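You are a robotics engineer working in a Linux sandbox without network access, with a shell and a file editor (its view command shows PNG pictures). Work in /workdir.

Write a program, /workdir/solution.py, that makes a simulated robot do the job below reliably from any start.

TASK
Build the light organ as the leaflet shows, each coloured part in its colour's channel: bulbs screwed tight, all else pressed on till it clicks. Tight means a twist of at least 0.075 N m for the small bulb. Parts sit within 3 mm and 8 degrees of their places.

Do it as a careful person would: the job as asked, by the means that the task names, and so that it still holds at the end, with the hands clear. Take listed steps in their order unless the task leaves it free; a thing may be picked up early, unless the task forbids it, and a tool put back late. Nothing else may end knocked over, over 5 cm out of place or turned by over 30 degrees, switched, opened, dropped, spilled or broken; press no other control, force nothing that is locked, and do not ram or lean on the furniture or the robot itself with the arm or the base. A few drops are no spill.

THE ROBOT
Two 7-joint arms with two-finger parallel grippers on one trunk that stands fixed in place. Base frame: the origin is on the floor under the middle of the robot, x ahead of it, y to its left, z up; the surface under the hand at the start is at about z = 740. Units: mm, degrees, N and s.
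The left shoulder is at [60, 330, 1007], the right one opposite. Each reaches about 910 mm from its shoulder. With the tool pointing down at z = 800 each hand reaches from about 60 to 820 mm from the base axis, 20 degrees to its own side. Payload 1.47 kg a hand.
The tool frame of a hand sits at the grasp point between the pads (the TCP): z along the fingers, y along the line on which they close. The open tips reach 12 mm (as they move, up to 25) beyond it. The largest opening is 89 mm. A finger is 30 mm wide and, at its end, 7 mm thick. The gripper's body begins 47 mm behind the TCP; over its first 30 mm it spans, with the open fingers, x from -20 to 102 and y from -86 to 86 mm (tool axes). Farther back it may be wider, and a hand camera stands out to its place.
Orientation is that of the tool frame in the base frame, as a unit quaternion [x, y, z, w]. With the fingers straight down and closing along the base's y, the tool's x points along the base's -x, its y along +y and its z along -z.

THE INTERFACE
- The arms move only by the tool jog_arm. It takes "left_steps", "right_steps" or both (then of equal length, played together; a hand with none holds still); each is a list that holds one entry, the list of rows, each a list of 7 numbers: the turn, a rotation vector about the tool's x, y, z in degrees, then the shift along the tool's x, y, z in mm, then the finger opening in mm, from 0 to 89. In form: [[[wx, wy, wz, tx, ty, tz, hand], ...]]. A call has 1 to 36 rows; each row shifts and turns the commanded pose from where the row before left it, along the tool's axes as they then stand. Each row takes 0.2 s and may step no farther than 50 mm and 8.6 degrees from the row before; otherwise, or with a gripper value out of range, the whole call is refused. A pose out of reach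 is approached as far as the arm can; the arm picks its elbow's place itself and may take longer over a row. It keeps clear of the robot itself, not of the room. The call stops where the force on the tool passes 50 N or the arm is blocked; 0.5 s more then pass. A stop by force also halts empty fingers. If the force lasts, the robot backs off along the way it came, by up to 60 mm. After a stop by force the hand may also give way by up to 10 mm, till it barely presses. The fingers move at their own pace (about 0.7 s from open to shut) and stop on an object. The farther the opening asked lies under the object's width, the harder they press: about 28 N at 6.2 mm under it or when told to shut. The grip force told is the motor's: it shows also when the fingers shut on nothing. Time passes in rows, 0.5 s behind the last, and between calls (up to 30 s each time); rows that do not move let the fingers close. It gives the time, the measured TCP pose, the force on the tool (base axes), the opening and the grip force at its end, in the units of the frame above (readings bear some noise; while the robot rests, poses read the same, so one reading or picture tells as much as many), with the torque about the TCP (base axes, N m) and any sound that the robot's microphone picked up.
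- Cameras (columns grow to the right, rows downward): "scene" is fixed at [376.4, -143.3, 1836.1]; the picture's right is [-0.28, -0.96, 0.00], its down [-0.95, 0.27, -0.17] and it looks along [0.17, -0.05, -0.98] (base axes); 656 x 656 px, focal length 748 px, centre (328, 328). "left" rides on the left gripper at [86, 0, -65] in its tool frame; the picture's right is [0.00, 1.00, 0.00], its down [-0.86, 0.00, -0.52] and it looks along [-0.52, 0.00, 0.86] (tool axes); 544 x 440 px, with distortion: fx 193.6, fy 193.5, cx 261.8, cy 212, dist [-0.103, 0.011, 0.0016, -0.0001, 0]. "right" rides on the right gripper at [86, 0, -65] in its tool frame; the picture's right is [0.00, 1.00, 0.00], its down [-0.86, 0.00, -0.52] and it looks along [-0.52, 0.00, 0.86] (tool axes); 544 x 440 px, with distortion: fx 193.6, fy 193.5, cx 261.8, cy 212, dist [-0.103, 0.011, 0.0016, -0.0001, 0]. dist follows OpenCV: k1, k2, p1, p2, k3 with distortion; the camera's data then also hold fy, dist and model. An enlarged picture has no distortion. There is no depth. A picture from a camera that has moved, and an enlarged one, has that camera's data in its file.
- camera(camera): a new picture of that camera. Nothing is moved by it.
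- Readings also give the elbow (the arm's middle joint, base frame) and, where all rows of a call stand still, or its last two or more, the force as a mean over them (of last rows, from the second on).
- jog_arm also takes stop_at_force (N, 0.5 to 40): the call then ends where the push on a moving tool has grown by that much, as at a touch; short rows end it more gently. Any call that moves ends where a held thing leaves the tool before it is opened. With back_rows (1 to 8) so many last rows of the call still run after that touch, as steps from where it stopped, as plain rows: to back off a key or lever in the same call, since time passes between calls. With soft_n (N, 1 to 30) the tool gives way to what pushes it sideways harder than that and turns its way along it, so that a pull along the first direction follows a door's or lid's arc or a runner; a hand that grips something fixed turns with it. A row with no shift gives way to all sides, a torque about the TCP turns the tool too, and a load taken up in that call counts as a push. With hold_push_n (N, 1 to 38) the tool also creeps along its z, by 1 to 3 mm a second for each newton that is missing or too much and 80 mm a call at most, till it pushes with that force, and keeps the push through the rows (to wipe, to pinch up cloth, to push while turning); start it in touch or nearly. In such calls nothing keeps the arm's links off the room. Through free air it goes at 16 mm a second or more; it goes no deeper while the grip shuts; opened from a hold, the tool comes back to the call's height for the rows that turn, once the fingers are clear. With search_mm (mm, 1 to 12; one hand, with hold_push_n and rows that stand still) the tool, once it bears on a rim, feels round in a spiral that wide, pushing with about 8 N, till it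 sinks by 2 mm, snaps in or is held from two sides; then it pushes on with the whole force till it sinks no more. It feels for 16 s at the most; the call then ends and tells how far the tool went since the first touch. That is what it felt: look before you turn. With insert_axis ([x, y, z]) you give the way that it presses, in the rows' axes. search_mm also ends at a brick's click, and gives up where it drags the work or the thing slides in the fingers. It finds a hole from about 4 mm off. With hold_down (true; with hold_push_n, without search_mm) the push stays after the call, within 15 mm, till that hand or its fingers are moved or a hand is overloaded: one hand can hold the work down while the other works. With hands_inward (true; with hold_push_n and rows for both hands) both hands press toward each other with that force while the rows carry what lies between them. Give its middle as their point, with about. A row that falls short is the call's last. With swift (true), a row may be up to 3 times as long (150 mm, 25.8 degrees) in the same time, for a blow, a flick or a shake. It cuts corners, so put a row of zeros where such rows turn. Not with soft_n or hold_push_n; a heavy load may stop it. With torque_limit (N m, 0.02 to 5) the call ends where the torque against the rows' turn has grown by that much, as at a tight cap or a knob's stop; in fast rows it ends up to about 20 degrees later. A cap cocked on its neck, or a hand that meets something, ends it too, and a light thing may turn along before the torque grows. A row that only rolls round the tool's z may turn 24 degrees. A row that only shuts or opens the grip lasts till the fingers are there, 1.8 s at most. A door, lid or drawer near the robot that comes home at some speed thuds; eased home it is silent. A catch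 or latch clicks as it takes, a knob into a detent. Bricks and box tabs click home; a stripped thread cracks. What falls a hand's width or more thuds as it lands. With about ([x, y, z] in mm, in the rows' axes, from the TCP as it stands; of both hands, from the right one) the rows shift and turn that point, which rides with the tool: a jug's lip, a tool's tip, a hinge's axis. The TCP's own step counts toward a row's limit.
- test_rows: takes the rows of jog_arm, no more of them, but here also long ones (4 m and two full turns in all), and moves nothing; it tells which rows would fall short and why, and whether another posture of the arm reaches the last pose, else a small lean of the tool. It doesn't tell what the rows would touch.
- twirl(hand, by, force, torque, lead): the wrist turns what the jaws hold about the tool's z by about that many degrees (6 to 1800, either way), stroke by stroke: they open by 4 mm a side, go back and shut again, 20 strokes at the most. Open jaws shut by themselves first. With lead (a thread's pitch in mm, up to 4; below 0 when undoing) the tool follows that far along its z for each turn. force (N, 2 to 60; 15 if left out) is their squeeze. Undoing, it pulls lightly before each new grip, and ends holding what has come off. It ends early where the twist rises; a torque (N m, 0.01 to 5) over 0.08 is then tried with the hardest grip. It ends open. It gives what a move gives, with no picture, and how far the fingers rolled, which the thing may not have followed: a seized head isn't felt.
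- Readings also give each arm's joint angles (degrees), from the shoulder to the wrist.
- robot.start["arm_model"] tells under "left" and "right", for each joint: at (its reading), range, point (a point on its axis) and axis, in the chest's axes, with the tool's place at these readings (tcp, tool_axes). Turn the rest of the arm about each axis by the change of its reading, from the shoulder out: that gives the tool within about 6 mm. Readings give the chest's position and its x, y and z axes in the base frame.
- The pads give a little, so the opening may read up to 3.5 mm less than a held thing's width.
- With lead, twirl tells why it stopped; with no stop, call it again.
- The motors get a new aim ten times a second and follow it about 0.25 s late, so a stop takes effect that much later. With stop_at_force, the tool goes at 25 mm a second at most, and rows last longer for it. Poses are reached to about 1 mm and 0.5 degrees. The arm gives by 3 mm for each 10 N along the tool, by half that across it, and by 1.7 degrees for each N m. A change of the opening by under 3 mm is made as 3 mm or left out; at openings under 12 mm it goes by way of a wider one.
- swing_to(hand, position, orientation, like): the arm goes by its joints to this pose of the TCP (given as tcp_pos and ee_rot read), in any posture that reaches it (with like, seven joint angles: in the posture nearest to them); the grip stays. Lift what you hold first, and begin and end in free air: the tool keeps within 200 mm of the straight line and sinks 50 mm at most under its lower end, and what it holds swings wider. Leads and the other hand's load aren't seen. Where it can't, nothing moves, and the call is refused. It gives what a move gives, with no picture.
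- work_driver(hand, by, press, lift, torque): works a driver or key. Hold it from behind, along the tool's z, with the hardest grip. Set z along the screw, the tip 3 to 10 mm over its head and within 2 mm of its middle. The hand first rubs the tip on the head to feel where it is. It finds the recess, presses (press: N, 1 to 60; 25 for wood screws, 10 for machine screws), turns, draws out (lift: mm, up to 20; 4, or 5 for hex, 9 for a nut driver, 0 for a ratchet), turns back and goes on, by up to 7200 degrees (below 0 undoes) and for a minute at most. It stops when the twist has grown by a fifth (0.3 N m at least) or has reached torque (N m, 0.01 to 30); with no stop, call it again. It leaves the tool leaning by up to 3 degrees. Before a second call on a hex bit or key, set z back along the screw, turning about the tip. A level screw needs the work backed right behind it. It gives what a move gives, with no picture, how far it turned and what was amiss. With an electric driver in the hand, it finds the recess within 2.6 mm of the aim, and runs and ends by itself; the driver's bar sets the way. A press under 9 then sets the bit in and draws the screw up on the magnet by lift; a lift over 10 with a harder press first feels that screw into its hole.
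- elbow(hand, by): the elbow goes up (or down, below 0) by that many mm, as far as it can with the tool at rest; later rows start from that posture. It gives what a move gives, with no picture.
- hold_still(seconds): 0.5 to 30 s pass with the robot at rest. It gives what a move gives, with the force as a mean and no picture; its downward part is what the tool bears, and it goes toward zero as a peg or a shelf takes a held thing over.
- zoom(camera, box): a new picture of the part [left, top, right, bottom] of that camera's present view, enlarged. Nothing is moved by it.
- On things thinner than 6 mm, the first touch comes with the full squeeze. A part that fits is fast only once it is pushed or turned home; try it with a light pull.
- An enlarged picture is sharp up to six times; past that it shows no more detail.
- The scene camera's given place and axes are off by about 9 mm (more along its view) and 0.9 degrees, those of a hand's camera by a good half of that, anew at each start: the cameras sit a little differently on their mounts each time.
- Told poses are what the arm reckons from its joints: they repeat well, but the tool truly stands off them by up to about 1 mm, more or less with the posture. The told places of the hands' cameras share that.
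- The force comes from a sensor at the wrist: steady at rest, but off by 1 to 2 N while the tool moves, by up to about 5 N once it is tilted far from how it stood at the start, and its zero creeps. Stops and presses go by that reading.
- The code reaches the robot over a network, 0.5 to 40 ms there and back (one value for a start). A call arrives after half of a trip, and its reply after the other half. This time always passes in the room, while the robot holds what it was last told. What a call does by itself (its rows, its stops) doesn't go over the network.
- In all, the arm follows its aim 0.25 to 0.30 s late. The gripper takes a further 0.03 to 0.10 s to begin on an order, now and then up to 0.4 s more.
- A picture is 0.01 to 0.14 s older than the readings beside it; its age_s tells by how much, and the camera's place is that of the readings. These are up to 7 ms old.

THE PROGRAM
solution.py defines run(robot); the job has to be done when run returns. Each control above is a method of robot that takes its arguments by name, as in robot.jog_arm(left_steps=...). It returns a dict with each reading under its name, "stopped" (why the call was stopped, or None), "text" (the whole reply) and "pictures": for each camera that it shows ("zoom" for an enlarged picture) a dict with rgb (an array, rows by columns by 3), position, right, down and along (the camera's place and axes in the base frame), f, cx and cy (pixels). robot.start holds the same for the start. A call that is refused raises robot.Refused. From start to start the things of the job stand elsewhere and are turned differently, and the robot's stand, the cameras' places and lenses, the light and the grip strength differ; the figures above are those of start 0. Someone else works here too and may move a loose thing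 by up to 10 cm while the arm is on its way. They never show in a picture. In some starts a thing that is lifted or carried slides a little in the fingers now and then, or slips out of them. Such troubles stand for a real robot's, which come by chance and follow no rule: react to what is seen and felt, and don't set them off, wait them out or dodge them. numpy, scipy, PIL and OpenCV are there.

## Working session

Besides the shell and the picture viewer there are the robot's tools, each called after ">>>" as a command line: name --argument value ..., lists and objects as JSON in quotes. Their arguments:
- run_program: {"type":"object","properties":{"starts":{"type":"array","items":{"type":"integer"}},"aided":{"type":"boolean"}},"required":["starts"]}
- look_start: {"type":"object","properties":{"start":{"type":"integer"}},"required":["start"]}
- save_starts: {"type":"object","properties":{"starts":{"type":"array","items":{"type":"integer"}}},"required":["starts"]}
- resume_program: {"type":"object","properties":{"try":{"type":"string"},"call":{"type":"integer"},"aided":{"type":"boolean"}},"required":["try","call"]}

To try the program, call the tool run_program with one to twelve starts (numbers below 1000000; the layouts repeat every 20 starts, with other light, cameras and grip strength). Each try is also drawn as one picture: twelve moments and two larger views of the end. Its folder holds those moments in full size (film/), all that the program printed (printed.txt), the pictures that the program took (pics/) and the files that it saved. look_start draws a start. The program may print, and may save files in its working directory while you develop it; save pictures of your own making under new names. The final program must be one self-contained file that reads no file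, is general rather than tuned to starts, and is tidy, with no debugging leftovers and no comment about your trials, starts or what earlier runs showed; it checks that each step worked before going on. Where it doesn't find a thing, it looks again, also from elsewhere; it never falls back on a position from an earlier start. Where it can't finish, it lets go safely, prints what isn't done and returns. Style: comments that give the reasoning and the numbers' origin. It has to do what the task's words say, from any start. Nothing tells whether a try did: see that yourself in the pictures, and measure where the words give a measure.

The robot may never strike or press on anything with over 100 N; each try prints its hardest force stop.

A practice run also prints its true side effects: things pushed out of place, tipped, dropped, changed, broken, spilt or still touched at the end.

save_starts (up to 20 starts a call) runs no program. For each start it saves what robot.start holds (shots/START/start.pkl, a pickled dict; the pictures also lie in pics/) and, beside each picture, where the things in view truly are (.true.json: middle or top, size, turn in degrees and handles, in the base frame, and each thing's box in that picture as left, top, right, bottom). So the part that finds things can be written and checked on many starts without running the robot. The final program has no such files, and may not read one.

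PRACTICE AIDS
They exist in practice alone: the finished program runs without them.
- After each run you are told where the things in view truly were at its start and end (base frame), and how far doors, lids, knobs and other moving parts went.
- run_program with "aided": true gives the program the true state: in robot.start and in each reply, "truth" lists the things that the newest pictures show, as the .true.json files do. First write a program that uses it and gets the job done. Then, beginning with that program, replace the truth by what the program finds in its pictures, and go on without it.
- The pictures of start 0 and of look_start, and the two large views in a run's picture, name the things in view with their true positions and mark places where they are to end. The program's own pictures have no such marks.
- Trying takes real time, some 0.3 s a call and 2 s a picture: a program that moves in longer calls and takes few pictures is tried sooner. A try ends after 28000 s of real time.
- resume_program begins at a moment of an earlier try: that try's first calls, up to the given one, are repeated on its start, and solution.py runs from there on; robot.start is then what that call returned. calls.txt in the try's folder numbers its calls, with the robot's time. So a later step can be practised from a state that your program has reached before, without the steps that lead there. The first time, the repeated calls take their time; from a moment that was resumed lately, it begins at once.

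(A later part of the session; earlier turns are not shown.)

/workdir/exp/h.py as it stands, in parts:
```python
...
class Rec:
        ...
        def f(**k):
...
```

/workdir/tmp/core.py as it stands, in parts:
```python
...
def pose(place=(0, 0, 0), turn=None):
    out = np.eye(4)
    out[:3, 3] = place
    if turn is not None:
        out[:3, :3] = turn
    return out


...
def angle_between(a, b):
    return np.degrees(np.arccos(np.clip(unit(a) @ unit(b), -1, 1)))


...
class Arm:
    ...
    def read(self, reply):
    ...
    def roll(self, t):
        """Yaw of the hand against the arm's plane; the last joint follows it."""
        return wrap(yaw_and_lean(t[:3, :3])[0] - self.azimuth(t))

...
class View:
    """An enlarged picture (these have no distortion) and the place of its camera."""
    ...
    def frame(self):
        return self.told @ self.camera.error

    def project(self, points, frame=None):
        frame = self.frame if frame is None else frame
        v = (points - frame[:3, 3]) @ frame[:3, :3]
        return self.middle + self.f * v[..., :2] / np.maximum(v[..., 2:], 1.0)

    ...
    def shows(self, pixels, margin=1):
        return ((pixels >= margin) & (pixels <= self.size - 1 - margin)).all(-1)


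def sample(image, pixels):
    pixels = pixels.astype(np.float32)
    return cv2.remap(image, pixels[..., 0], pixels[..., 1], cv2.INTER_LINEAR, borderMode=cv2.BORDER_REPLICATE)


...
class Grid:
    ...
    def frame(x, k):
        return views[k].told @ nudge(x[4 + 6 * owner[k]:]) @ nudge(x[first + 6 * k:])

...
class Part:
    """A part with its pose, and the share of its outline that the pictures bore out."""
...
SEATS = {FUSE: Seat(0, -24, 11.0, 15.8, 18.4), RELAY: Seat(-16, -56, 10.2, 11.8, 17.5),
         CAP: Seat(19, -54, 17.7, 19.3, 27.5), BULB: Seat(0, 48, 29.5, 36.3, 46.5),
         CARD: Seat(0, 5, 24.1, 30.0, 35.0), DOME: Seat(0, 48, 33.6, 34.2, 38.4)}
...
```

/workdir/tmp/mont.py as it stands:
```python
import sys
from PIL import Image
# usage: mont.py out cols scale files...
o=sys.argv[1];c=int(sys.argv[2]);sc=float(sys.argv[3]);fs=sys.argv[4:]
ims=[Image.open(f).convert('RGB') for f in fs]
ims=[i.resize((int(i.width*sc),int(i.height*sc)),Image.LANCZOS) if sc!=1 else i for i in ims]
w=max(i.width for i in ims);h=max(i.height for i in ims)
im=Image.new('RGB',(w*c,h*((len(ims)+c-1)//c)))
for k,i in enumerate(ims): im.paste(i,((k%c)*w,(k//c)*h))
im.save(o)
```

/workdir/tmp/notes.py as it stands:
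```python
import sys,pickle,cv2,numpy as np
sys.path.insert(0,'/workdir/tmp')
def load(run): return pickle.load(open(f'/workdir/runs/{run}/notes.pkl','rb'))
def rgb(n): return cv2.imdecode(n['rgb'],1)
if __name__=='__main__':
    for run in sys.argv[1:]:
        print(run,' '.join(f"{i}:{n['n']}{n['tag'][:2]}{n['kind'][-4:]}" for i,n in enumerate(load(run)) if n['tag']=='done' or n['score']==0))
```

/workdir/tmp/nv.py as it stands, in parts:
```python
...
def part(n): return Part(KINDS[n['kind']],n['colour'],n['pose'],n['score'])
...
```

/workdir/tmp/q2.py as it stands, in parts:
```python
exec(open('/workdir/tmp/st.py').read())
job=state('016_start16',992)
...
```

```bash
cd /workdir && awk '/@1004$/,/@1090$/' runs/017_start18/log.txt | cut -c1-150 | head -30; echo ...; awk '/^fuse 2/,/^fader cap 0/' runs/017_start2/log.txt | grep -v "board\|over\|light\|load\|survey\|SETBACK\|marks"| cut -c1-150 | head -70; grep MISSING runs/017*/log.txt
```

```text
  SETBACK  @1004
  survey 0.86 [-0.3 -0.7 0.1] @1023
fader cap 2 t=1640.1 @1023
  candidates 513,-79:0.90 @1023
  marks [([0, 1, 0], 0.04), ([-1, 0, 0], 0.07), ([0, 0, 1], 0.04)] @1025
  marks [([0, -1, 0], 0.17), ([1, 0, 0], 0.11), ([0, 0, 1], 0.07)] @1027
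  aside 0.93 0.57 [-0.0 0.0 -1.0] False False @1032
  fetch right 40 skew 0 play 5 clash 16 @1032
  survey 0.87 [-0.0 -0.0 0.0] @1053
  candidates 457,43:0.84 @1053
  marks [([0, 1, 0], 0.07), ([-1, 0, 0], 0.33), ([0, 0, 1], 0.02)] @1055
  load l by r 0.99 [-6.3 -0.1 -1.2] [-0.0 0.5 0.0] @1065
The fader cap of the blue channel: the right hand did not get hold of it
  SETBACK  @1068
  survey 0.87 [-0.0 0.0 -0.0] @1092
fader cap 2 t=1766.7 @1092
  candidates 461,43:0.87 @1092
  marks [([0, 1, 0], 0.07), ([-1, 0, 0], 0.35), ([0, 0, 1], 0.03)] @1095
  load l by r 0.99 [-4.2 -0.1 -1.0] [-0.0 0.8 0.0] @1108
The fader cap of the blue channel: the right hand did not get hold of it
  SETBACK  @1111
  survey 0.86 [-0.0 0.0 0.0] @1136
fader cap 2 t=1846.1 @1136
  candidates 461,42:0.71 @1136
  marks [([0, 1, 0], 0.08), ([-1, 0, 0], 0.33), ([0, 0, 1], 0.02)] @1138
  load l by r 0.99 [-4.7 -0.1 -1.2] [-0.0 0.3 0.0] @1148
The fader cap of the blue channel: the right hand did not get hold of it
  SETBACK  @1151
  survey 0.86 [-0.0 -0.0 0.0] @1175
fader cap 2 t=1915.9 @1175
...
fuse 2 t=259.2 @187
  candidates 539,-235:0.64L @194
  fetch right 30 skew 0 play 5 clash 37 @195
  touched 5.74 @197
The fuse of the blue channel: the fingers closed to 0.0 mm instead of 39
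fuse 2 t=301.8 @218
  candidates 538,-236:0.48L @224
  fetch right 30 skew 0 play 5 clash 47 @225
  touched 6.44 @227
The fuse of the blue channel: the fingers closed to 0.0 mm instead of 39
fuse 2 t=346.1 @249
  candidates 538,-236:0.33L @255
  fetch right 50 skew 0 play 5 clash 32 @256
  touched 5.48 @259
The fuse of the blue channel: the fingers closed to 0.0 mm instead of 39
fuse 2 t=394.9 @281
  candidates 537,-242:0.13L 720,226:0.37 717,164:0.27 600,204:0.24 636,205:0.23 @319
  fetch right 30 skew 0 play 5 clash 44 @320
The fuse of the blue channel: the fingers closed to 47.5 mm instead of 38
fuse 2 t=480.9 @342
  candidates 539,-238:0.05L 594,193:0.35 716,163:0.25 718,220:0.24 636,205:0.21 @380
  fetch right 20 skew 0 play 5 clash 38 @381
  touched 3.83 @383
The fuse of the blue channel: the fingers have caught something that is fast
fuse 2 t=569.8 @406
  candidates 537,-235:-0.11L 595,192:0.35 644,193:0.32 715,225:0.27 717,162:0.23 @444
  aside 0.35 0.37 [-1.0 -0.0 0.0] 0.44 [49.0 1.3 10.4] @449
The fuse of the blue channel: it is not where it was
relay 0 t=653.7 @469
  candidates 386,-116:0.94 768,-206:0.92 774,76:0.73 @469
  fetch left 0 skew 0 play 5 clash 0 @476
   held False [0.4 1.5] 11.1 [-0.9 0.0 0.5] @528
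   press 1.1 -> -0.2 at 21.6 True @538
relay 1 t=776.9 @543
  candidates 768,-206:0.92 774,76:0.73 @543
  fetch right 10 skew 0 play 5 clash 0 @550
relay 1 t=889.3 @607
  candidates 774,76:0.72 516,-225:0.46L @613
  fetch right 0 skew 0 play 5 clash 0 @614
  candidates 416,-18:0.85 774,76:0.73 @636
   held False [-1.2 0.5] 11.2 [0.6 0.4 0.5] @673
   press 1.3 -> -0.2 at 30.2 True @685
relay 2 t=1026.3 @690
  candidates 774,76:0.73 @690
  fetch left 20 skew 0 play 5 clash 0 @694
   held False [-0.0 1.3] 11.24 [0.0 -0.5 2.5] @752
   press 1.1 -> -0.3 at 18.5 True @762
fader cap 0 t=1161.4 @767
runs/017_start0/log.txt:MISSING [('fader cap', 1), ('fader cap', 2), ('filter card', 1), ('filter card', 2), ('dome', 2)]
runs/017_start12/log.txt:MISSING [('filter card', 1), ('filter card', 2), ('dome', 1)]
runs/017_start18/log.txt:MISSING [('fader cap', 2), ('filter card', 1), ('filter card', 2), ('dome', 1), ('dome', 2)]
runs/017_start19/log.txt:MISSING [('fader cap', 0), ('fader cap', 1), ('filter card', 0), ('filter card', 1), ('filter card', 2), ('dome', 0)]
runs/017_start2/log.txt:MISSING [('fuse', 2), ('fader cap', 1), ('fader cap', 2)]
runs/017_start7/log.txt:MISSING [('fuse', 2), ('bulb', 2), ('filter card', 0), ('filter card', 1), ('filter card', 2)]
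```

```bash
cd /workdir && cat > tmp/nn.py <<'EOF'
# usage: nn.py RUN call call ... -> montage of notes
import sys,cv2,numpy as np,glob
a=sys.argv[1:]; ims=[]; run=None
for x in a:
    if 'start' in x: run=x; continue
    if '-' in x:
        lo,hi=map(int,x.split('-')); fs=[f for f in sorted(glob.glob(f'/workdir/runs/{run}/n*.jpg')) if lo<=int(f[-8:-4])<=hi]
    else: fs=[f'/workdir/runs/{run}/n{int(x):04d}.jpg']
    ims+=[cv2.imread(f) for f in fs]
w=220; per=6; ims=[cv2.resize(i,(w,w),interpolation=cv2.INTER_AREA) for i in ims]
if len(ims)>per: ims+=[np.zeros((w,w,3),np.uint8)]*(-len(ims)%per)
cv2.imwrite('/workdir/tmp/a.png',np.vstack([np.hstack(ims[i:i+per]) for i in range(0,len(ims),per)]))
EOF
python3 tmp/nn.py 017_start18 1025-1108 017_start2 1590-1660; grep -h marks runs/01[567]_start*/log.txt | python3 -c "
import sys,re
v=[float(x) for l in sys.stdin for x in re.findall(r'\], ([\d.]+)\)',l)]
import numpy as np
print(np.histogram(v,[0,.1,.15,.2,.25,.3,.35,.4,.45,.5,.6,.7,.8,1,3]))"
```

```text
(array([524, 155,  40,   8,   2,   5,   6,   7,   3,   1,   9,   9,  70,
       135]), array([0.  , 0.1 , 0.15, 0.2 , 0.25, 0.3 , 0.35, 0.4 , 0.45, 0.5 , 0.6 ,
       0.7 , 0.8 , 1.  , 3.  ]))
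```

View /workdir/tmp/a.png

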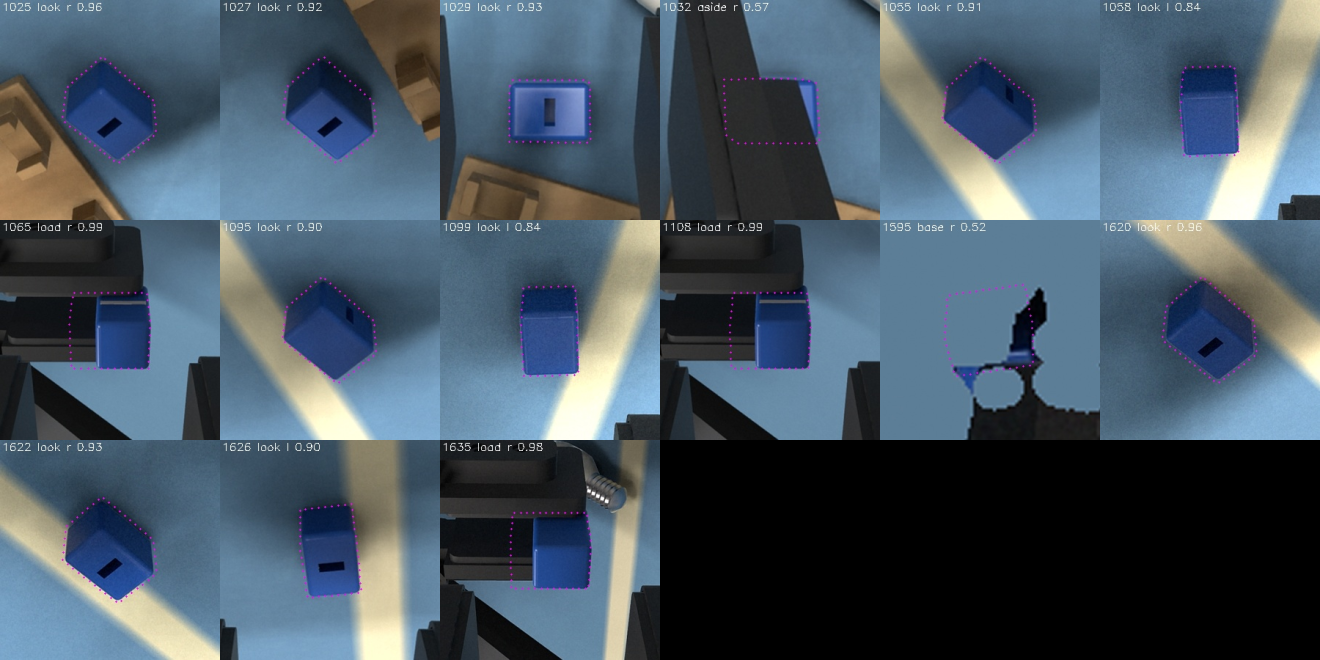

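```bash
cd /workdir && cat tmp/nv.py; cat > tmp/mk.py <<'EOF'
exec(open('/workdir/tmp/st.py').read())
class Cam: error=np.eye(4); name='x'
def NV(n):
    v=View.__new__(View); v.camera=Cam; v.told=n['frame']; v.f=n['f']; v.middle=n['middle']; v.tool=n['tool']
    v.rgb=cv2.imdecode(n['rgb'],1).astype(np.float32); v.smooth=cv2.GaussianBlur(v.rgb,(0,0),0.8); v.size=np.array(v.rgb.shape[1::-1]); return v
K={k.name:k for k in SEATS}
if __name__=='__main__':
  R=[]
  steps=np.linspace(-.38,.38,40)
  for f in sorted(glob.glob('/workdir/runs/01[567]_start*/notes.pkl')):
    for n in pickle.load(open(f,'rb')):
        if n['tag']!='look' or n['kind'] not in('relay','fader cap') or n['score']<0.55: continue
        view=NV(n); part=Part(K[n['kind']],n['colour'],n['pose'])
        for k in range(3):
            normal,u,v=(np.roll(part.pose[:3,:3]*part.kind.size,-k,axis=1)).T
            for side in (-1,1):
                middle=part.centre+side*normal/2
                px=view.project(middle+steps[:,None,None]*u+steps[:,None]*v)
                if angle_between(side*normal,view.frame[:3,3]-middle)<74 and view.shows(px).all():
                    rgb=sample(view.smooth,px); lo,hi=np.percentile(rgb.min(-1),[40,96])
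                    g=np.pad(rgb.min(-1),12,'edge'); th=cv2.morphologyEx(g,cv2.MORPH_TOPHAT,np.ones((13,13)))[12:-12,12:-12]
                    R.append(((hi-lo)/(rgb.mean()+15),np.percentile(th,95)/(rgb.mean()+15),rgb,n['kind'],f.split('/')[3],n['n']))
  pickle.dump(R,open('/workdir/tmp/marks.pkl','wb'))
  b=[0,.05,.1,.15,.2,.25,.3,.35,.4,.45,.5,.6,.7,.8,1,3]
  print(np.histogram([r[0] for r in R],b)[0]); print(np.histogram([r[1] for r in R],b)[0])
  S=sorted([r for r in R if 0.17<r[1]<0.6 or 0.3<r[0]<0.5],key=lambda r:r[1]); S=S[::max(1,len(S)//64)][:72]
  ims=[]
  for r in S:
    im=cv2.resize(np.clip(r[2]*1.3,0,255).astype(np.uint8),(90,90)); cv2.putText(im,f'{r[0]:.2f} {r[1]:.2f}',(1,12),0,.42,(255,0,255)); ims.append(im)
  ims+=[ims[0]*0]*(-len(ims)%12)
  cv2.imwrite('/workdir/tmp/a.png',np.vstack([np.hstack(ims[i:i+12]) for i in range(0,len(ims),12)])[...,::-1])
EOF
python3 tmp/mk.py
```

```text
from notes import *
from core import *
np.set_printoptions(suppress=True,precision=2,linewidth=200)
KINDS={k.name:k for k in SEATS}
class Cam:
    error=np.eye(4)
def view(n):
    v=View.__new__(View); v.camera=Cam(); v.camera.name=n['cam']; v.tool=n['tool']; v.told=n['frame']; v.f=n['f']; v.middle=n['middle']
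    v.rgb=rgb(n).astype(np.float32); v.size=np.array(v.rgb.shape[1::-1]); v.smooth=cv2.GaussianBlur(v.rgb,(0,0),0.8); return v
def part(n): return Part(KINDS[n['kind']],n['colour'],n['pose'],n['score'])
def at(run,k): return [n for n in load(run) if n['n']==k][0]
def mont(run,ks,cols=6,sc=0.8):
    import os; os.system(f'python3 /workdir/tmp/mont.py /workdir/tmp/a.png {cols} {sc} '+' '.join(f'/workdir/runs/{run}/n{k:04d}.jpg' for k in ks))
[251 640 205  59  19  10   8   8   8  13  22  22  20 113 196]
[489 620 102   5   0   1   2   2  11  11  15  27  35 115 159]
```

View /workdir/tmp/a.png

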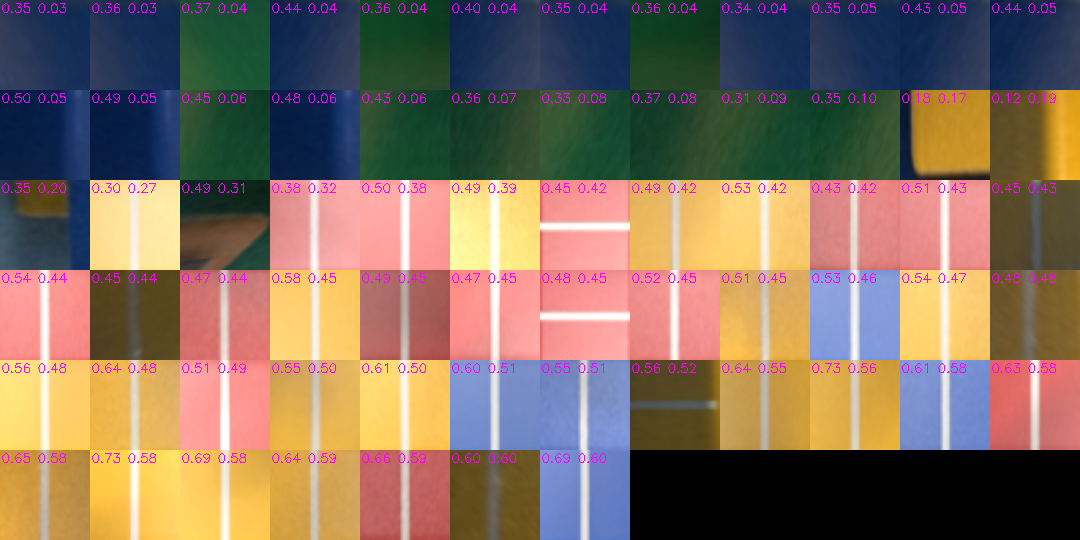

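```bash
cd /workdir && wc -l src/* && cat src/00_doc.py src/10_geometry.py src/20_arms.py
```

```text
   11 src/00_doc.py
  112 src/10_geometry.py
  232 src/20_arms.py
  167 src/30_views.py
  175 src/40_board.py
  215 src/50_parts.py
  131 src/60_bench.py
  143 src/70_grips.py
  269 src/80_workplace.py
  250 src/85_hands.py
  315 src/90_job.py
 2020 total
"""Builds the light organ in the leaflet's order: fuses, relays, fader caps, bulbs,
filter cards and domes, each coloured part in the channel of its colour.

The printed outlines on the base calibrate the cameras. Parts are found by fitting
models of them to enlarged pictures. A part that lies on its side is picked up by
the left hand and passed to the right one, which does all the fitting. A push fit
counts as done when it has clicked and its top is felt at the right height, a bulb
when it has reached its torque and its height. After any setback the hands are
cleared, the bench is surveyed anew and the part is tried again.
"""

from functools import lru_cache
from itertools import product

import cv2
import numpy as np
from scipy.optimize import least_squares
from scipy.spatial.transform import Rotation

# --------------------------------------------------------------------------
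# Geometry. A pose is a 4 x 4 matrix; lengths are mm and angles degrees.
# --------------------------------------------------------------------------

EX, EY, EZ = np.eye(3)
TABLE = 740.0  # height of the bench, from the robot's description


def rot(vector):
    return Rotation.from_rotvec(vector, degrees=True).as_matrix()


def rotvec(matrix):
    return Rotation.from_matrix(matrix).as_rotvec(degrees=True)


def pose(place=(0, 0, 0), turn=None):
    out = np.eye(4)
    out[:3, 3] = place
    if turn is not None:
        out[:3, :3] = turn
    return out


def nudge(six):
    """A small pose from a shift and a rotation vector."""
    return pose(six[:3], rot(six[3:6]))


def inv(t):
    return pose(-t[:3, :3].T @ t[:3, 3], t[:3, :3].T)


def apply(t, points):
    return np.asarray(points, float) @ t[:3, :3].T + t[:3, 3]


def shifted(t, by):
    """The pose moved along the base's axes."""
    return pose(t[:3, 3] + by, t[:3, :3])


def backed(t, by):
    """A tool pose drawn back along its fingers."""
    return shifted(t, -by * t[:3, 2])


def at_height(t, z):
    return shifted(t, (z - t[2, 3]) * EZ)


def unit(v):
    return np.asarray(v, float) / np.linalg.norm(v)


def wrap(angle):
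    return (angle + 180.0) % 360.0 - 180.0


def heading(v):
    return np.degrees(np.arctan2(v[1], v[0]))


def level(angle):
    return np.array([np.cos(np.radians(angle)), np.sin(np.radians(angle)), 0.0])


def angle_between(a, b):
    return np.degrees(np.arccos(np.clip(unit(a) @ unit(b), -1, 1)))


def turn_onto(a, b):
    """The shortest rotation that takes direction a to direction b."""
    axis = np.cross(a, b)
    if np.linalg.norm(axis) < 1e-9:
        return np.eye(3)
    return rot(unit(axis) * angle_between(a, b))


def tool_turn(yaw, pitch=0.0, roll=0.0):
    """Fingers down with the camera towards yaw; pitch lifts the camera's side."""
    return rot(yaw * EZ) @ np.diag([1.0, -1.0, -1.0]) @ rot(roll * EX) @ rot(pitch * EY)


def yaw_and_lean(turn):
    """Splits a tool's orientation into a yaw and the lean that follows it."""
    lean = turn_onto(-EZ, turn[:, 2])
    return heading(lean.T @ turn[:, 0]), rotvec(lean)


def box_corners(size, centre=(0, 0, 0)):
    signs = np.array([[x, y, z] for x in (-1, 1) for y in (-1, 1) for z in (-1, 1)])
    return signs * np.asarray(size) / 2 + centre


def revolved(profile, sides=24):
    """Points of a body of revolution about z, from its (z, radius) profile."""
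    return np.array([r * level(a) + z * EZ for z, r in profile for a in np.arange(sides) * 360 / sides])


class Setback(Exception):
    """A step did not work; the caller looks again and tries anew."""


# --------------------------------------------------------------------------
# The arms
# --------------------------------------------------------------------------

CAMERA_AT = np.array([86.0, 0.0, -65.0])  # hand camera in the tool frame
CAMERA_ALONG = unit([-0.5175, 0.0, 0.8557])
FINGER_HALF = 15.0  # half the width of a finger
WIDE = 89.0
ROW_MM, ROW_DEG, MAX_ROWS = 45.0, 8.3, 36  # just inside the limits of jog_arm

# Force per mm that the aim lies beyond a touch (outwards, sideways, up), as felt
# on the bench. Aiming straight down also pushes outwards, which jams a card.
STIFFNESS = np.array([[2.2, 0.0, -1.25], [0.0, 1.9, 0.0], [-1.25, 0.0, 3.2]])


def tip_reach(gap):
    """How far the tips stand beyond the TCP; felt on the bench at each opening."""
    return float(np.interp(gap, [0, 15, 30, 50, 70, 89], [24.3, 25.0, 24.8, 22.6, 18.7, 12.3]))


class Arm:
    """One arm: its kinematics, its readings and the pose it was last told."""

    def __init__(self, robot, name):
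        self.robot, self.name = robot, name
        model = robot.start["arm_model"][name]
        chest = np.array(robot.start["chest position"])
        self.zero = np.array(model["at"])
        self.range = np.array(model["range"])
        self.points = np.array(model["point"]) + chest
        self.axes = np.array([unit(a) for a in model["axis"]])
        self.tool = pose(model["tcp"] + chest, rot(rotvec(np.array(model["tool_axes"]).T)))
        self.shoulder = self.points[0]
        self.hand = -1 if name == "left" else 1  # the left arm is the mirror image
        self.clicked = False  # whether a click was heard since this was last cleared
        self.load = None  # the part in the fingers, in the tool frame
        self.rest = None  # how the tool is turned when the load can be set down
        self.read(robot.start)
        self.tare()
        self.told, self.opening = self.pose, min(WIDE, self.gap)

    def read(self, reply):
        key = self.name + "_"
        self.pose = pose(reply[key + "tcp_pos"], Rotation.from_quat(reply[key + "ee_rot"]).as_matrix())
        self.gap = reply[key + "finger_gap"]
        self.squeeze = reply[key + "grip_force"]
        self.force = np.array(reply[key + "wrist_force"])
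        self.torque = np.array(reply[key + "ft_torque"])
        self.joints = np.array(reply[key + "joint angles"])
        self.clicked |= any(word in str(reply.get("heard")) for word in ("snap", "click"))
        return reply

    def forward(self, joints):
        """The tool's pose, and a point on each joint's axis with that axis."""
        turns = rot(self.axes * (joints - self.zero)[:, None])
        t, points, axes = np.eye(4), [], []
        for point, axis, turn in zip(self.points, self.axes, turns):
            points.append(apply(t, point))
            axes.append(t[:3, :3] @ axis)
            t = t @ pose(point - turn @ point, turn)
        return t @ self.tool, np.array(points), np.array(axes)

    def azimuth(self, t):
        return heading(backed(t, 250)[:3, 3] - self.shoulder)  # the wrist is 250 mm back

    def roll(self, t):
        """Yaw of the hand against the arm's plane; the last joint follows it."""
        return wrap(yaw_and_lean(t[:3, :3])[0] - self.azimuth(t))

    def posture(self, t):
        """Joint angles for this pose with the elbow up, or None where there are none."""
        if np.linalg.norm(backed(t, 247)[:3, 3] - self.shoulder) > 730:
            return None
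        q = np.array([self.hand * self.azimuth(t), 10, 0, 100, 0, 70, -self.hand * self.roll(t)])
        free = [0, 1, 3, 4, 5, 6]
        low, high = self.range[:, 0] + 5, self.range[:, 1] - 5
        low[3] = 38  # the elbow is straight at 23 degrees; stay clear of that
        for _ in range(30):
            tool, points, axes = self.forward(q)
            error = np.r_[(t[:3, 3] - tool[:3, 3]) / 300, np.radians(rotvec(t[:3, :3] @ tool[:3, :3].T))]
            if np.linalg.norm(error) < 3e-3:
                return q
            jac = np.vstack([np.cross(axes, tool[:3, 3] - points).T / 300, axes.T])[:, free]
            step = np.degrees(jac.T @ np.linalg.solve(jac @ jac.T + 2e-4 * np.eye(6), error))
            q[free] += step * min(1.0, 25 / abs(step).max())
            q = np.clip(q, low, high)
        return None

    def line(self, start, end, mm=ROW_MM, deg=ROW_DEG, roll=None):
        """Poses along a straight line. Given the wrist's present roll, the hand
        yaws the way round that keeps the last joint inside its range."""
        yaw0, lean0 = yaw_and_lean(start[:3, :3])
        yaw1, lean1 = yaw_and_lean(end[:3, :3])
        swing = wrap(yaw1 - yaw0)
        if roll is not None:
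            wanted = self.roll(end) - roll + wrap(self.azimuth(end) - self.azimuth(start))
            swing = wanted + wrap(swing - wanted)
        way = end[:3, 3] - start[:3, 3]
        turn = np.hypot(swing, 1.2 * np.linalg.norm(lean1 - lean0))
        n = max(1, int(np.ceil(max(np.linalg.norm(way) / mm, turn / deg))))
        while True:
            poses = [pose(start[:3, 3] + s * way, rot(lean0 + s * (lean1 - lean0)) @ tool_turn(yaw0 + s * swing))
                     for s in np.arange(n + 1) / n]
            if all(np.linalg.norm(rotvec(a[:3, :3].T @ b[:3, :3])) <= ROW_DEG + 0.2
                   for a, b in zip(poses, poses[1:])):
                return poses[1:]
            n += 1

    def route(self, *stops):
        """Poses through several stops, minding the range of the last joint."""
        guess = -self.hand * self.joints[6]
        roll = guess + wrap(self.roll(self.told) - guess)
        poses = [self.told]
        for stop in stops:
            if np.allclose(stop[:3, :3], poses[-1][:3, :3], atol=0.05) and \
                    np.linalg.norm(stop[:2, 3] - poses[-1][:2, 3]) < 60:
                poses += self.line(poses[-1], stop)
            else:
                poses += self.line(poses[-1], stop, roll=roll)
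                roll = self.roll(stop)
        return poses[1:]

    def rows(self, poses):
        rows, last = [], self.told
        for t in poses:
            step = inv(last) @ t
            rows.append([*map(float, rotvec(step[:3, :3])), *map(float, step[:3, 3]), float(self.opening)])
            last = t
        return rows

    def jog(self, poses, **options):
        """Plays the poses as rows and returns the reply of the last call."""
        for i in range(0, len(poses), MAX_ROWS):
            chunk = poses[i:i + MAX_ROWS]
            reply = self.read(self.robot.jog_arm(**{self.name + "_steps": [self.rows(chunk)]}, **options))
            self.told = chunk[-1]
            if "left the tool" in str(reply["stopped"]) or (self.load is not None and self.gap < 3):
                raise Setback("it has slipped out of the fingers")
            if reply["stopped"] or "hold_push_n" in options:
                self.told = self.pose  # the robot's own aim is now where the tool is
                break
        return reply

    def miss(self, goal):
        """How far the tool is from the goal; a degree counts as two millimetres."""
        off = inv(goal) @ self.pose
        return max(np.linalg.norm(off[:3, 3]), 2 * np.linalg.norm(rotvec(off[:3, :3])))

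    def move(self, *stops, opening=None, within=1.5):
        """Moves through free air and comes to rest. Rows are steps from the robot's
        own aim, so errors add up; what the readings show to be left is made up for."""
        if opening is not None:
            self.opening = float(np.clip(opening, 0, WIDE))
        for _ in range(4):
            reply = self.jog(self.route(*stops) + [stops[-1]] * 2)
            if reply["stopped"] or self.miss(stops[-1]) < within:
                break
            self.told, stops = self.pose, stops[-1:]
        if reply["stopped"] or self.miss(stops[-1]) > 3:
            raise Setback(f"the {self.name} arm fell short by {self.miss(stops[-1]):.0f} mm: {reply['stopped']}")

    def retreat(self, by):
        """Draws away from a touch. While pushing, the robot's aim is not where the
        tool is, so afterwards the aim is taken from the readings."""
        self.jog(self.line(self.told, shifted(self.told, by), 15) + [shifted(self.told, by)] * 2)
        self.told = self.pose

    def feel(self, end, force, mm=5.0):
        """Moves till the tool is pushed with that force; tells whether it was."""
        return bool(self.jog(self.line(self.told, end, mm), stop_at_force=force)["stopped"])

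    def tare(self):
        self.free_force, self.free_torque = self.force, self.torque

    def bear(self, force):
        """One step towards pushing straight down with that force and no other."""
        outwards = rot(self.azimuth(self.pose) * EZ)
        missing = force * EZ - (self.force - self.free_force)
        step = -outwards @ np.linalg.solve(STIFFNESS, outwards.T @ missing)
        return self.jog([shifted(self.told, step)] * 3)

    def push(self, force, floor):
        """Presses harder and harder, up to that force, till something clicks or the
        TCP is down at the floor. Tells the force that it got to."""
        for _ in range(16):
            now = (self.force - self.free_force)[2]
            if self.clicked or now > force - 1.2 or self.pose[2, 3] < floor:
                break
            self.bear(min(force, max(now, 0) + 7))
        return (self.force - self.free_force)[2]

    def ease(self):
        """Takes the strain out of the arm, so that nothing springs when the fingers open."""
        for _ in range(3):
            if np.linalg.norm(self.force - self.free_force - EZ) < 1.5:
                break
            self.bear(1)

    def pressure_point(self, z):
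        """Where on the level plane at z the push on the tool acts."""
        force, torque = self.force - self.free_force, 1000 * (self.torque - self.free_torque)
        down = (z - self.pose[2, 3]) * EZ
        return self.pose[:3, 3] + down + np.cross(EZ, torque - np.cross(down, force)) / max(force[2], 1.0)

    def fingers(self, opening):
        self.opening = float(np.clip(opening, 0, WIDE))
        return self.jog([self.told] * 3)

    def twirl(self, **options):
        reply = self.read(self.robot.twirl(hand=self.name, **options))
        self.told, self.opening = self.pose, self.gap
        return reply

    def swing(self, t):
        """Goes by the joints, which also brings the elbow back up."""
        like = self.posture(t)
        if like is None:
            raise Setback(f"the {self.name} arm has no posture for that pose")
        try:
            reply = self.read(self.robot.swing_to(
                hand=self.name, position=t[:3, 3].tolist(), like=like.tolist(),
                orientation=Rotation.from_matrix(t[:3, :3]).as_quat().tolist()))
        except self.robot.Refused as why:
            raise Setback(f"the {self.name} arm cannot swing there: {why}") from why
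        self.told = self.pose if reply["stopped"] else t


def viewing_pose(target, turn, distance):
    """The tool pose whose camera has the target straight ahead at that distance."""
    return pose(target - turn @ (CAMERA_AT + distance * CAMERA_ALONG), turn)
```

```bash
cd /workdir && cat src/30_views.py src/40_board.py
```

```text
# --------------------------------------------------------------------------
# Pictures
# --------------------------------------------------------------------------

BENCH_RGB = np.array([78.0, 105.0, 126.0])  # the bench's blue, the white balance of every picture


def camera_frame(picture):
    axes = np.column_stack([picture["right"], picture["down"], picture["along"]])
    return pose(picture["position"], rot(rotvec(axes)))


def bench_colour(rgb):
    """Median colour of the pixels of the bench's hue, or None if there are few."""
    hsv = cv2.cvtColor(rgb[::3, ::3].copy(), cv2.COLOR_RGB2HSV_FULL).astype(float)
    bench = (abs(hsv[..., 0] * 360 / 256 - 204) < 12) & (abs(hsv[..., 1] - 100) < 45) & (hsv[..., 2] > 45)
    return np.median(rgb[::3, ::3][bench], axis=0) if bench.mean() > 0.15 else None


class View:
    """An enlarged picture (these have no distortion) and the place of its camera."""

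    def __init__(self, picture, camera, tool=None):
        self.camera, self.tool = camera, tool
        self.told = camera_frame(picture)
        self.f, self.middle = picture["f"], np.array([picture["cx"], picture["cy"]]) - 0.5
        self.size = np.array(picture["rgb"].shape[1::-1])
        bench = bench_colour(picture["rgb"])
        gain = camera.gain if bench is None else BENCH_RGB / bench
        self.rgb = picture["rgb"].astype(np.float32) * gain.astype(np.float32)
        self.smooth = cv2.GaussianBlur(self.rgb, (0, 0), 0.8)  # with less grain

    def blank(self, mask):
        """Paints these pixels in the bench's colour."""
        self.rgb[mask] = self.smooth[mask] = BENCH_RGB

    @property
    def frame(self):
        return self.told @ self.camera.error

    def project(self, points, frame=None):
        frame = self.frame if frame is None else frame
        v = (points - frame[:3, 3]) @ frame[:3, :3]
        return self.middle + self.f * v[..., :2] / np.maximum(v[..., 2:], 1.0)

    def on_plane(self, pixels, z):
        """Where the pixels' rays meet the level plane at that height."""
        frame, flat = self.frame, (np.asarray(pixels, float) - self.middle) / self.f
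        rays = np.concatenate([flat, np.ones_like(flat[..., :1])], -1) @ frame[:3, :3].T
        return frame[:3, 3] + rays * (z - frame[2, 3]) / rays[..., 2:]

    def mm_per_pixel(self, points):
        return np.linalg.norm(points - self.frame[:3, 3], axis=-1) / self.f

    def cover(self, points, margin):
        """The pixels that a convex thing covers, grown by so many mm."""
        image = np.zeros(self.rgb.shape[:2], np.uint8)
        hull = cv2.convexHull(np.round(self.project(points)).astype(np.int32))
        cv2.fillConvexPoly(image, hull, 1)
        cv2.polylines(image, [hull], True, 1, int(2 * margin / self.mm_per_pixel(points[0])) + 1)
        return image.astype(bool)

    def shows(self, pixels, margin=1):
        return ((pixels >= margin) & (pixels <= self.size - 1 - margin)).all(-1)


def sample(image, pixels):
    pixels = pixels.astype(np.float32)
    return cv2.remap(image, pixels[..., 0], pixels[..., 1], cv2.INTER_LINEAR, borderMode=cv2.BORDER_REPLICATE)


def inside(pixels, others, margin):
    """Which pixels lie in the convex hull of the others, grown by the margin."""
    hull = cv2.convexHull(others.astype(np.float32))[:, 0]
    edges = np.roll(hull, -1, 0) - hull
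    normals = edges[:, ::-1] * [1, -1] / np.linalg.norm(edges, axis=1, keepdims=True)
    return (pixels @ normals.T - (hull * normals).sum(1)).max(1) < margin


class Camera:
    """The scene camera, or the camera on an arm, with the error of its told place."""

    def __init__(self, robot, name, arm=None):
        self.robot, self.name, self.arm = robot, name, arm
        picture = robot.start["pictures"][name]
        self.lens = {key: picture[key] for key in ("f", "cx", "cy")}
        self.dist = np.array(picture.get("dist", np.zeros(5)), float)
        self.size = np.array(picture["rgb"].shape[1::-1])
        self.mount = camera_frame(picture) if arm is None else inv(arm.pose) @ camera_frame(picture)
        self.error = np.eye(4)
        bench = bench_colour(picture["rgb"])
        self.gain = np.ones(3) if bench is None else BENCH_RGB / bench

    def pixels(self, points):
        """Where the points fall in the plain, distorted picture."""
        frame = (self.mount if self.arm is None else self.arm.pose @ self.mount) @ self.error
        v = apply(inv(frame), points)
        flat = np.clip(v[:, :2] / np.maximum(v[:, 2:], 1.0), -1.6, 1.6)
        r2 = (flat ** 2).sum(1, keepdims=True)
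        return [self.lens["cx"], self.lens["cy"]] + self.lens["f"] * flat * (1 + r2 * (self.dist[0] + r2 * self.dist[1]))

    def look(self, centre, radius):
        """An enlarged picture of the ball of that radius round the centre."""
        spokes = np.vstack([np.eye(3), -np.eye(3), box_corners([2 / np.sqrt(3)] * 3)])
        pixels = self.pixels(np.asarray(centre) + radius * spokes)
        half = np.maximum((pixels.max(0) - pixels.min(0)).max() / 2, self.size[0] / 12)  # sharp up to six times
        half = np.minimum(half, self.size / 2)
        middle = np.clip((pixels.max(0) + pixels.min(0)) / 2, half, self.size - half)
        return self.zoom([*(middle - half), *(middle + half)])

    def zoom(self, box):
        reply = self.robot.zoom(camera=self.name, box=[float(b) for b in box])
        picture = reply["pictures"]["zoom"]
        # The camera's place is told with more digits than the tool's.
        tool = None if self.arm is None else camera_frame(picture) @ inv(self.mount)
        return View(picture, self, tool)


class Grid:
    """A level raster over the bench: rows run along x and columns along y."""

    def __init__(self, low, high, step):
        self.low, self.step = np.array(low, float), step
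        self.shape = tuple(np.ceil((np.array(high) - self.low) / step).astype(int))

    def cells(self, points):
        """(column, row) of points, as OpenCV takes them."""
        return ((np.asarray(points)[..., :2] - self.low) / self.step)[..., ::-1]

    def place(self, cell):
        return self.low + np.asarray(cell, float)[..., ::-1] * self.step

    def cover(self, points, margin=0):
        """The cells under the convex hull of the points, grown by the margin."""
        image = np.zeros(self.shape, np.uint8)
        hull = cv2.convexHull(np.round(self.cells(points)).astype(np.int32))
        cv2.fillConvexPoly(image, hull, 1)
        if margin:
            cv2.polylines(image, [hull], True, 1, int(2 * margin / self.step))
        return image.astype(bool)

    def lookup(self, image, points):
        column, row = np.moveaxis(np.round(self.cells(points)).astype(int), -1, 0)
        return image[np.clip(row, 0, self.shape[0] - 1), np.clip(column, 0, self.shape[1] - 1)]

    def warp(self, view, image, z):
        """An image of the view's size, laid flat on the plane at z."""
        cells = np.array([[0, 0], [1, 0], [0, 1]])
        a, b, c = apply(inv(view.frame), np.column_stack([self.place(cells), np.full(3, z)]))
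        lens = np.array([[view.f, 0, view.middle[0]], [0, view.f, view.middle[1]], [0, 0, 1]])
        return cv2.warpPerspective(image, lens @ np.column_stack([b - a, c - a, a]), self.shape[::-1],
                                   flags=cv2.INTER_LINEAR | cv2.WARP_INVERSE_MAP)

    def mosaic(self, views, z):
        """The views laid flat on the plane at z, and which view each cell is from (-1: none)."""
        rgb = np.zeros(self.shape + (3,), np.float32) + BENCH_RGB.astype(np.float32)
        best, source = np.zeros(self.shape, np.float32), np.full(self.shape, -1)
        for k, view in enumerate(views):
            u, v = (np.minimum(np.arange(n), np.arange(n)[::-1]).astype(np.float32) for n in view.size)
            inside = self.warp(view, np.minimum.outer(v, u) - 1, z)  # pixels from the picture's border
            better = inside > best
            blur = max(0.3, 0.4 * self.step / view.mm_per_pixel(view.on_plane(view.size / 2, z)))
            np.copyto(rgb, self.warp(view, cv2.GaussianBlur(view.rgb, (0, 0), blur), z), where=better[..., None])
            best[better], source[better] = inside[better], k
        return rgb, source


# --------------------------------------------------------------------------
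# The light organ's base. Its frame lies in the middle of the board's top,
# with x from the red to the blue channel and y towards the lamp sockets.
# All of its measures are taken from enlarged pictures.
# --------------------------------------------------------------------------

COLOURS = ("red", "yellow", "blue")
PITCH = 72.0  # from channel to channel
BOARD_TOP = 22.0  # over the bench
BOARD_SIZE = (224.0, 164.0)
LINE_X, LINE_Y, LINE_WIDTH = 32.84, 74.9, 2.4  # the printed outline of a channel
BAND_Y, BAND_WIDTH = -72.9, 7.4  # the broad band with the channel's name

# What stands on the board in each channel, as convex point sets: relay frame,
# fader, fuse holder, card slot, and the lamp socket with its foot.
FITTINGS = [points + k * PITCH * EX for k in (-1, 0, 1) for points in (
    box_corners((24, 20, 6), (-16, -56, 3)), box_corners((10, 28, 12), (19, -54, 6)),
    box_corners((42, 15, 14), (0, -24, 7)), box_corners((52, 11, 13), (0, 5, 6.5)),
    revolved([(0, 12), (20, 12)]) + 48 * EY, revolved([(0, 23), (5, 23)]) + 48 * EY)]


def outline_marks():
    """Points on the printed outlines: place, normal, width of the line, channel."""
    marks = []
    for k in range(3):
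        x = (k - 1) * PITCH
        marks += [(x + side * LINE_X, y, 0, 1, 0, 0, LINE_WIDTH, k) for side in (-1, 1) for y in range(-64, 70, 4)]
        marks += [(x + u, LINE_Y, 0, 0, 1, 0, LINE_WIDTH, k) for u in range(-28, 29, 3)]
        marks += [(x + side * u, BAND_Y, 0, 0, 1, 0, BAND_WIDTH, k) for side in (-1, 1) for u in range(17, 30, 2)]
    marks = np.array(marks, float)
    return marks[:, :3], marks[:, 3:6], marks[:, 6], marks[:, 7].astype(int)


MARKS, MARK_NORMALS, MARK_WIDTHS, MARK_CHANNELS = outline_marks()


def inks(rgb):
    """How red, yellow and blue each pixel is; glare adds white and leaves these alone."""
    r, g, b = np.moveaxis(rgb, -1, 0)
    return np.stack([r - 1.5 * g + 0.5 * b, np.minimum(r, g) - b, b - 1.5 * g + 0.5 * r], -1)


def board_pose(x):
    return pose(x[:3], rot(x[3] * EZ))


def spot_board(views, low, high):
    """Rough pose of the base, by matching its three outlines at every turn."""
    grid = Grid(np.array(low) - 140, np.array(high) + 140, 2.5)
    ink = np.clip(inks(grid.mosaic(views, TABLE + BOARD_TOP)[0]), 0, 60)
    ink = np.clip(ink - cv2.medianBlur(ink, 5), 0, None)  # thin lines only, not the coloured parts
    ink = cv2.GaussianBlur(ink, (0, 0), 1.0)
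    stamp_grid, best = Grid((-140, -140), (141, 141), grid.step), (0.0, None)
    for yaw in range(0, 360, 3):
        stamp = np.zeros(stamp_grid.shape + (3,), np.float32)
        column, row = np.round(stamp_grid.cells(MARKS @ rot(yaw * EZ).T)).astype(int).T
        stamp[row, column, MARK_CHANNELS] = 1.0 / len(MARKS)
        _, score, _, corner = cv2.minMaxLoc(cv2.matchTemplate(ink, stamp, cv2.TM_CCORR))
        if score > best[0]:
            best = (score, board_pose([*(grid.place(corner) + 140), TABLE + BOARD_TOP, yaw]))
    return best[1]


def marks_in_sight(view, board, solids):
    """Which marks the view shows with both edges of their line clear of the solids."""
    clear = np.ones(len(MARKS), bool)
    for side in (-1, 1):
        pixels = view.project(apply(board, MARKS + side * (MARK_WIDTHS[:, None] / 2 + 0.7) * MARK_NORMALS))
        clear &= view.shows(pixels, 4)
        for points in solids:
            clear &= ~inside(pixels, view.project(points), 0)
    return clear


def trace_outlines(view, board, reach, frame=None, solids=()):
    """Finds each mark's line within reach of where it is expected. Gives the
    marks that were found, their pixels, and the lines' normals in mm per pixel."""
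    step = max(0.2, reach / 25)
    across = np.arange(-reach - 6, reach + 6.01, step)
    pixels = view.project(apply(board, MARKS[:, None] + across[:, None] * MARK_NORMALS[:, None]), frame)
    profile = sample(inks(view.rgb), pixels)[np.arange(len(MARKS)), :, MARK_CHANNELS]
    slope = np.gradient(cv2.GaussianBlur(profile, (0, 1), 0.5 / step), axis=1) / step
    found, offsets = [], []
    for i in np.flatnonzero(marks_in_sight(view, board, [apply(board, s) for s in FITTINGS] + list(solids))):
        half = int(round(MARK_WIDTHS[i] / 2 / step))
        rise, fall = np.roll(slope[i], half), -np.roll(slope[i], -half)
        score = np.sqrt(np.clip(rise, 0, None) * np.clip(fall, 0, None)) * (abs(across) <= reach)
        j = score.argmax()
        if score[j] > 7 and score[j - 1] > 0 and score[j + 1] > 0:
            found.append(i)
            offsets.append(across[j] + step * peak_offset(*score[j - 1:j + 2]))
    found = np.array(found, int)
    points = MARKS[found] + np.array(offsets)[:, None] * MARK_NORMALS[found]
    pixels = view.project(apply(board, points), frame)
    along = view.project(apply(board, points + np.cross(MARK_NORMALS[found], EZ)), frame) - pixels
    normals = along[:, ::-1] * [1, -1] / np.linalg.norm(along, axis=1, keepdims=True)
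    return found, pixels, normals * view.mm_per_pixel(apply(board, points))[:, None]


def peak_offset(before, at, after):
    """The top of the parabola through three samples, counted from the middle one."""
    return 0.5 * (before - after) / np.minimum(before - 2 * at + after, -1e-9)


def outline_errors(view, board, trace, frame=None):
    found, pixels, normals = trace
    return ((view.project(apply(board, MARKS[found]), frame) - pixels) * normals).sum(1)


def robust(errors, scale):
    """Errors reshaped so that least squares gives far-off ones little weight."""
    return np.sign(errors) * np.sqrt(np.log1p((errors / scale) ** 2))


def fit_board(view, board, reaches=(6.0, 2.5, 1.2), solids=(), rise=0.3):
    """The base's pose from one view, and the share of its marks in sight that
    agree with it: the lesser of those for the lines along and across it. rise
    is how far the base may seem to be above or below its height."""
    x = np.r_[board[:3, 3], heading(board[:3, 0])]
    height = x[2]
    for reach in reaches:
        trace = trace_outlines(view, board_pose(x), reach, solids=solids)
        if len(trace[0]) < 25:
            return board, 0.0
        x = least_squares(lambda x: np.r_[robust(outline_errors(view, board_pose(x), trace), reach / 6),
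                                          (x[2] - height) / rise], x).x
    board = board_pose(x)
    in_sight = MARK_NORMALS[marks_in_sight(view, board, [apply(board, s) for s in FITTINGS] + list(solids))]
    agree = MARK_NORMALS[trace[0][abs(outline_errors(view, board, trace)) < 0.5]]
    return board, (agree.sum(0) / np.maximum(in_sight.sum(0), 8))[:2].min()


def fit_camera(view, board, reaches=(8.0, 3.0, 1.2)):
    """The error of the camera's place that makes one view agree with the base's pose."""
    spread = np.array([6, 6, 9, 0.6, 0.6, 0.6])  # as told for the scene camera
    x = np.r_[view.camera.error[:3, 3], rotvec(view.camera.error[:3, :3])]
    for reach in reaches:
        trace = trace_outlines(view, board, reach, view.told @ nudge(x))
        x = least_squares(lambda x: np.r_[robust(outline_errors(view, board, trace, view.told @ nudge(x)), reach / 8),
                                          x / spread], x).x
    return nudge(x), trace


def calibrate(views, boards):
    """Finds the errors of the hand cameras' places and the base's true pose from
    views of the base from all sides. boards holds the base as each view shows it.

    Every view may also be off by the arm's own reckoning (up to 1 mm), so each
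    gets a small pose of its own in the fit."""
    cameras = list({view.camera.name: view.camera for view in views}.values())
    traces = [trace_outlines(view, board, 2.5) for view, board in zip(views, boards)]
    owner = [cameras.index(view.camera) for view in views]
    first = 4 + 6 * len(cameras)
    spread = np.r_[[1e3, 1e3, 0.1, 1e3], np.tile([4, 4, 4, 0.5, 0.5, 0.5], len(cameras)),
                   np.tile([0.35, 0.35, 0.35, 0.06, 0.06, 0.06], len(views))]
    prior = np.zeros(len(spread))
    prior[:4] = *boards[0][:2, 3], TABLE + BOARD_TOP, heading(boards[0][:3, 0])

    def frame(x, k):
        return views[k].told @ nudge(x[4 + 6 * owner[k]:]) @ nudge(x[first + 6 * k:])

    def errors(x, scale):
        return np.concatenate([robust(outline_errors(view, board_pose(x), trace, frame(x, k)), scale)
                               for k, (view, trace) in enumerate(zip(views, traces))] + [(x - prior) / spread])

    x = prior
    for scale in (5.0, 0.6, 0.2):
        x = least_squares(errors, x, args=(scale,), x_scale=np.minimum(spread, 2), max_nfev=15).x
        if scale < 1:
            traces = [trace_outlines(view, board_pose(x), 1.2, frame(x, k)) for k, view in enumerate(views)]
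    for k, camera in enumerate(cameras):
        camera.error = nudge(x[4 + 6 * k:])
    return board_pose(x)
```

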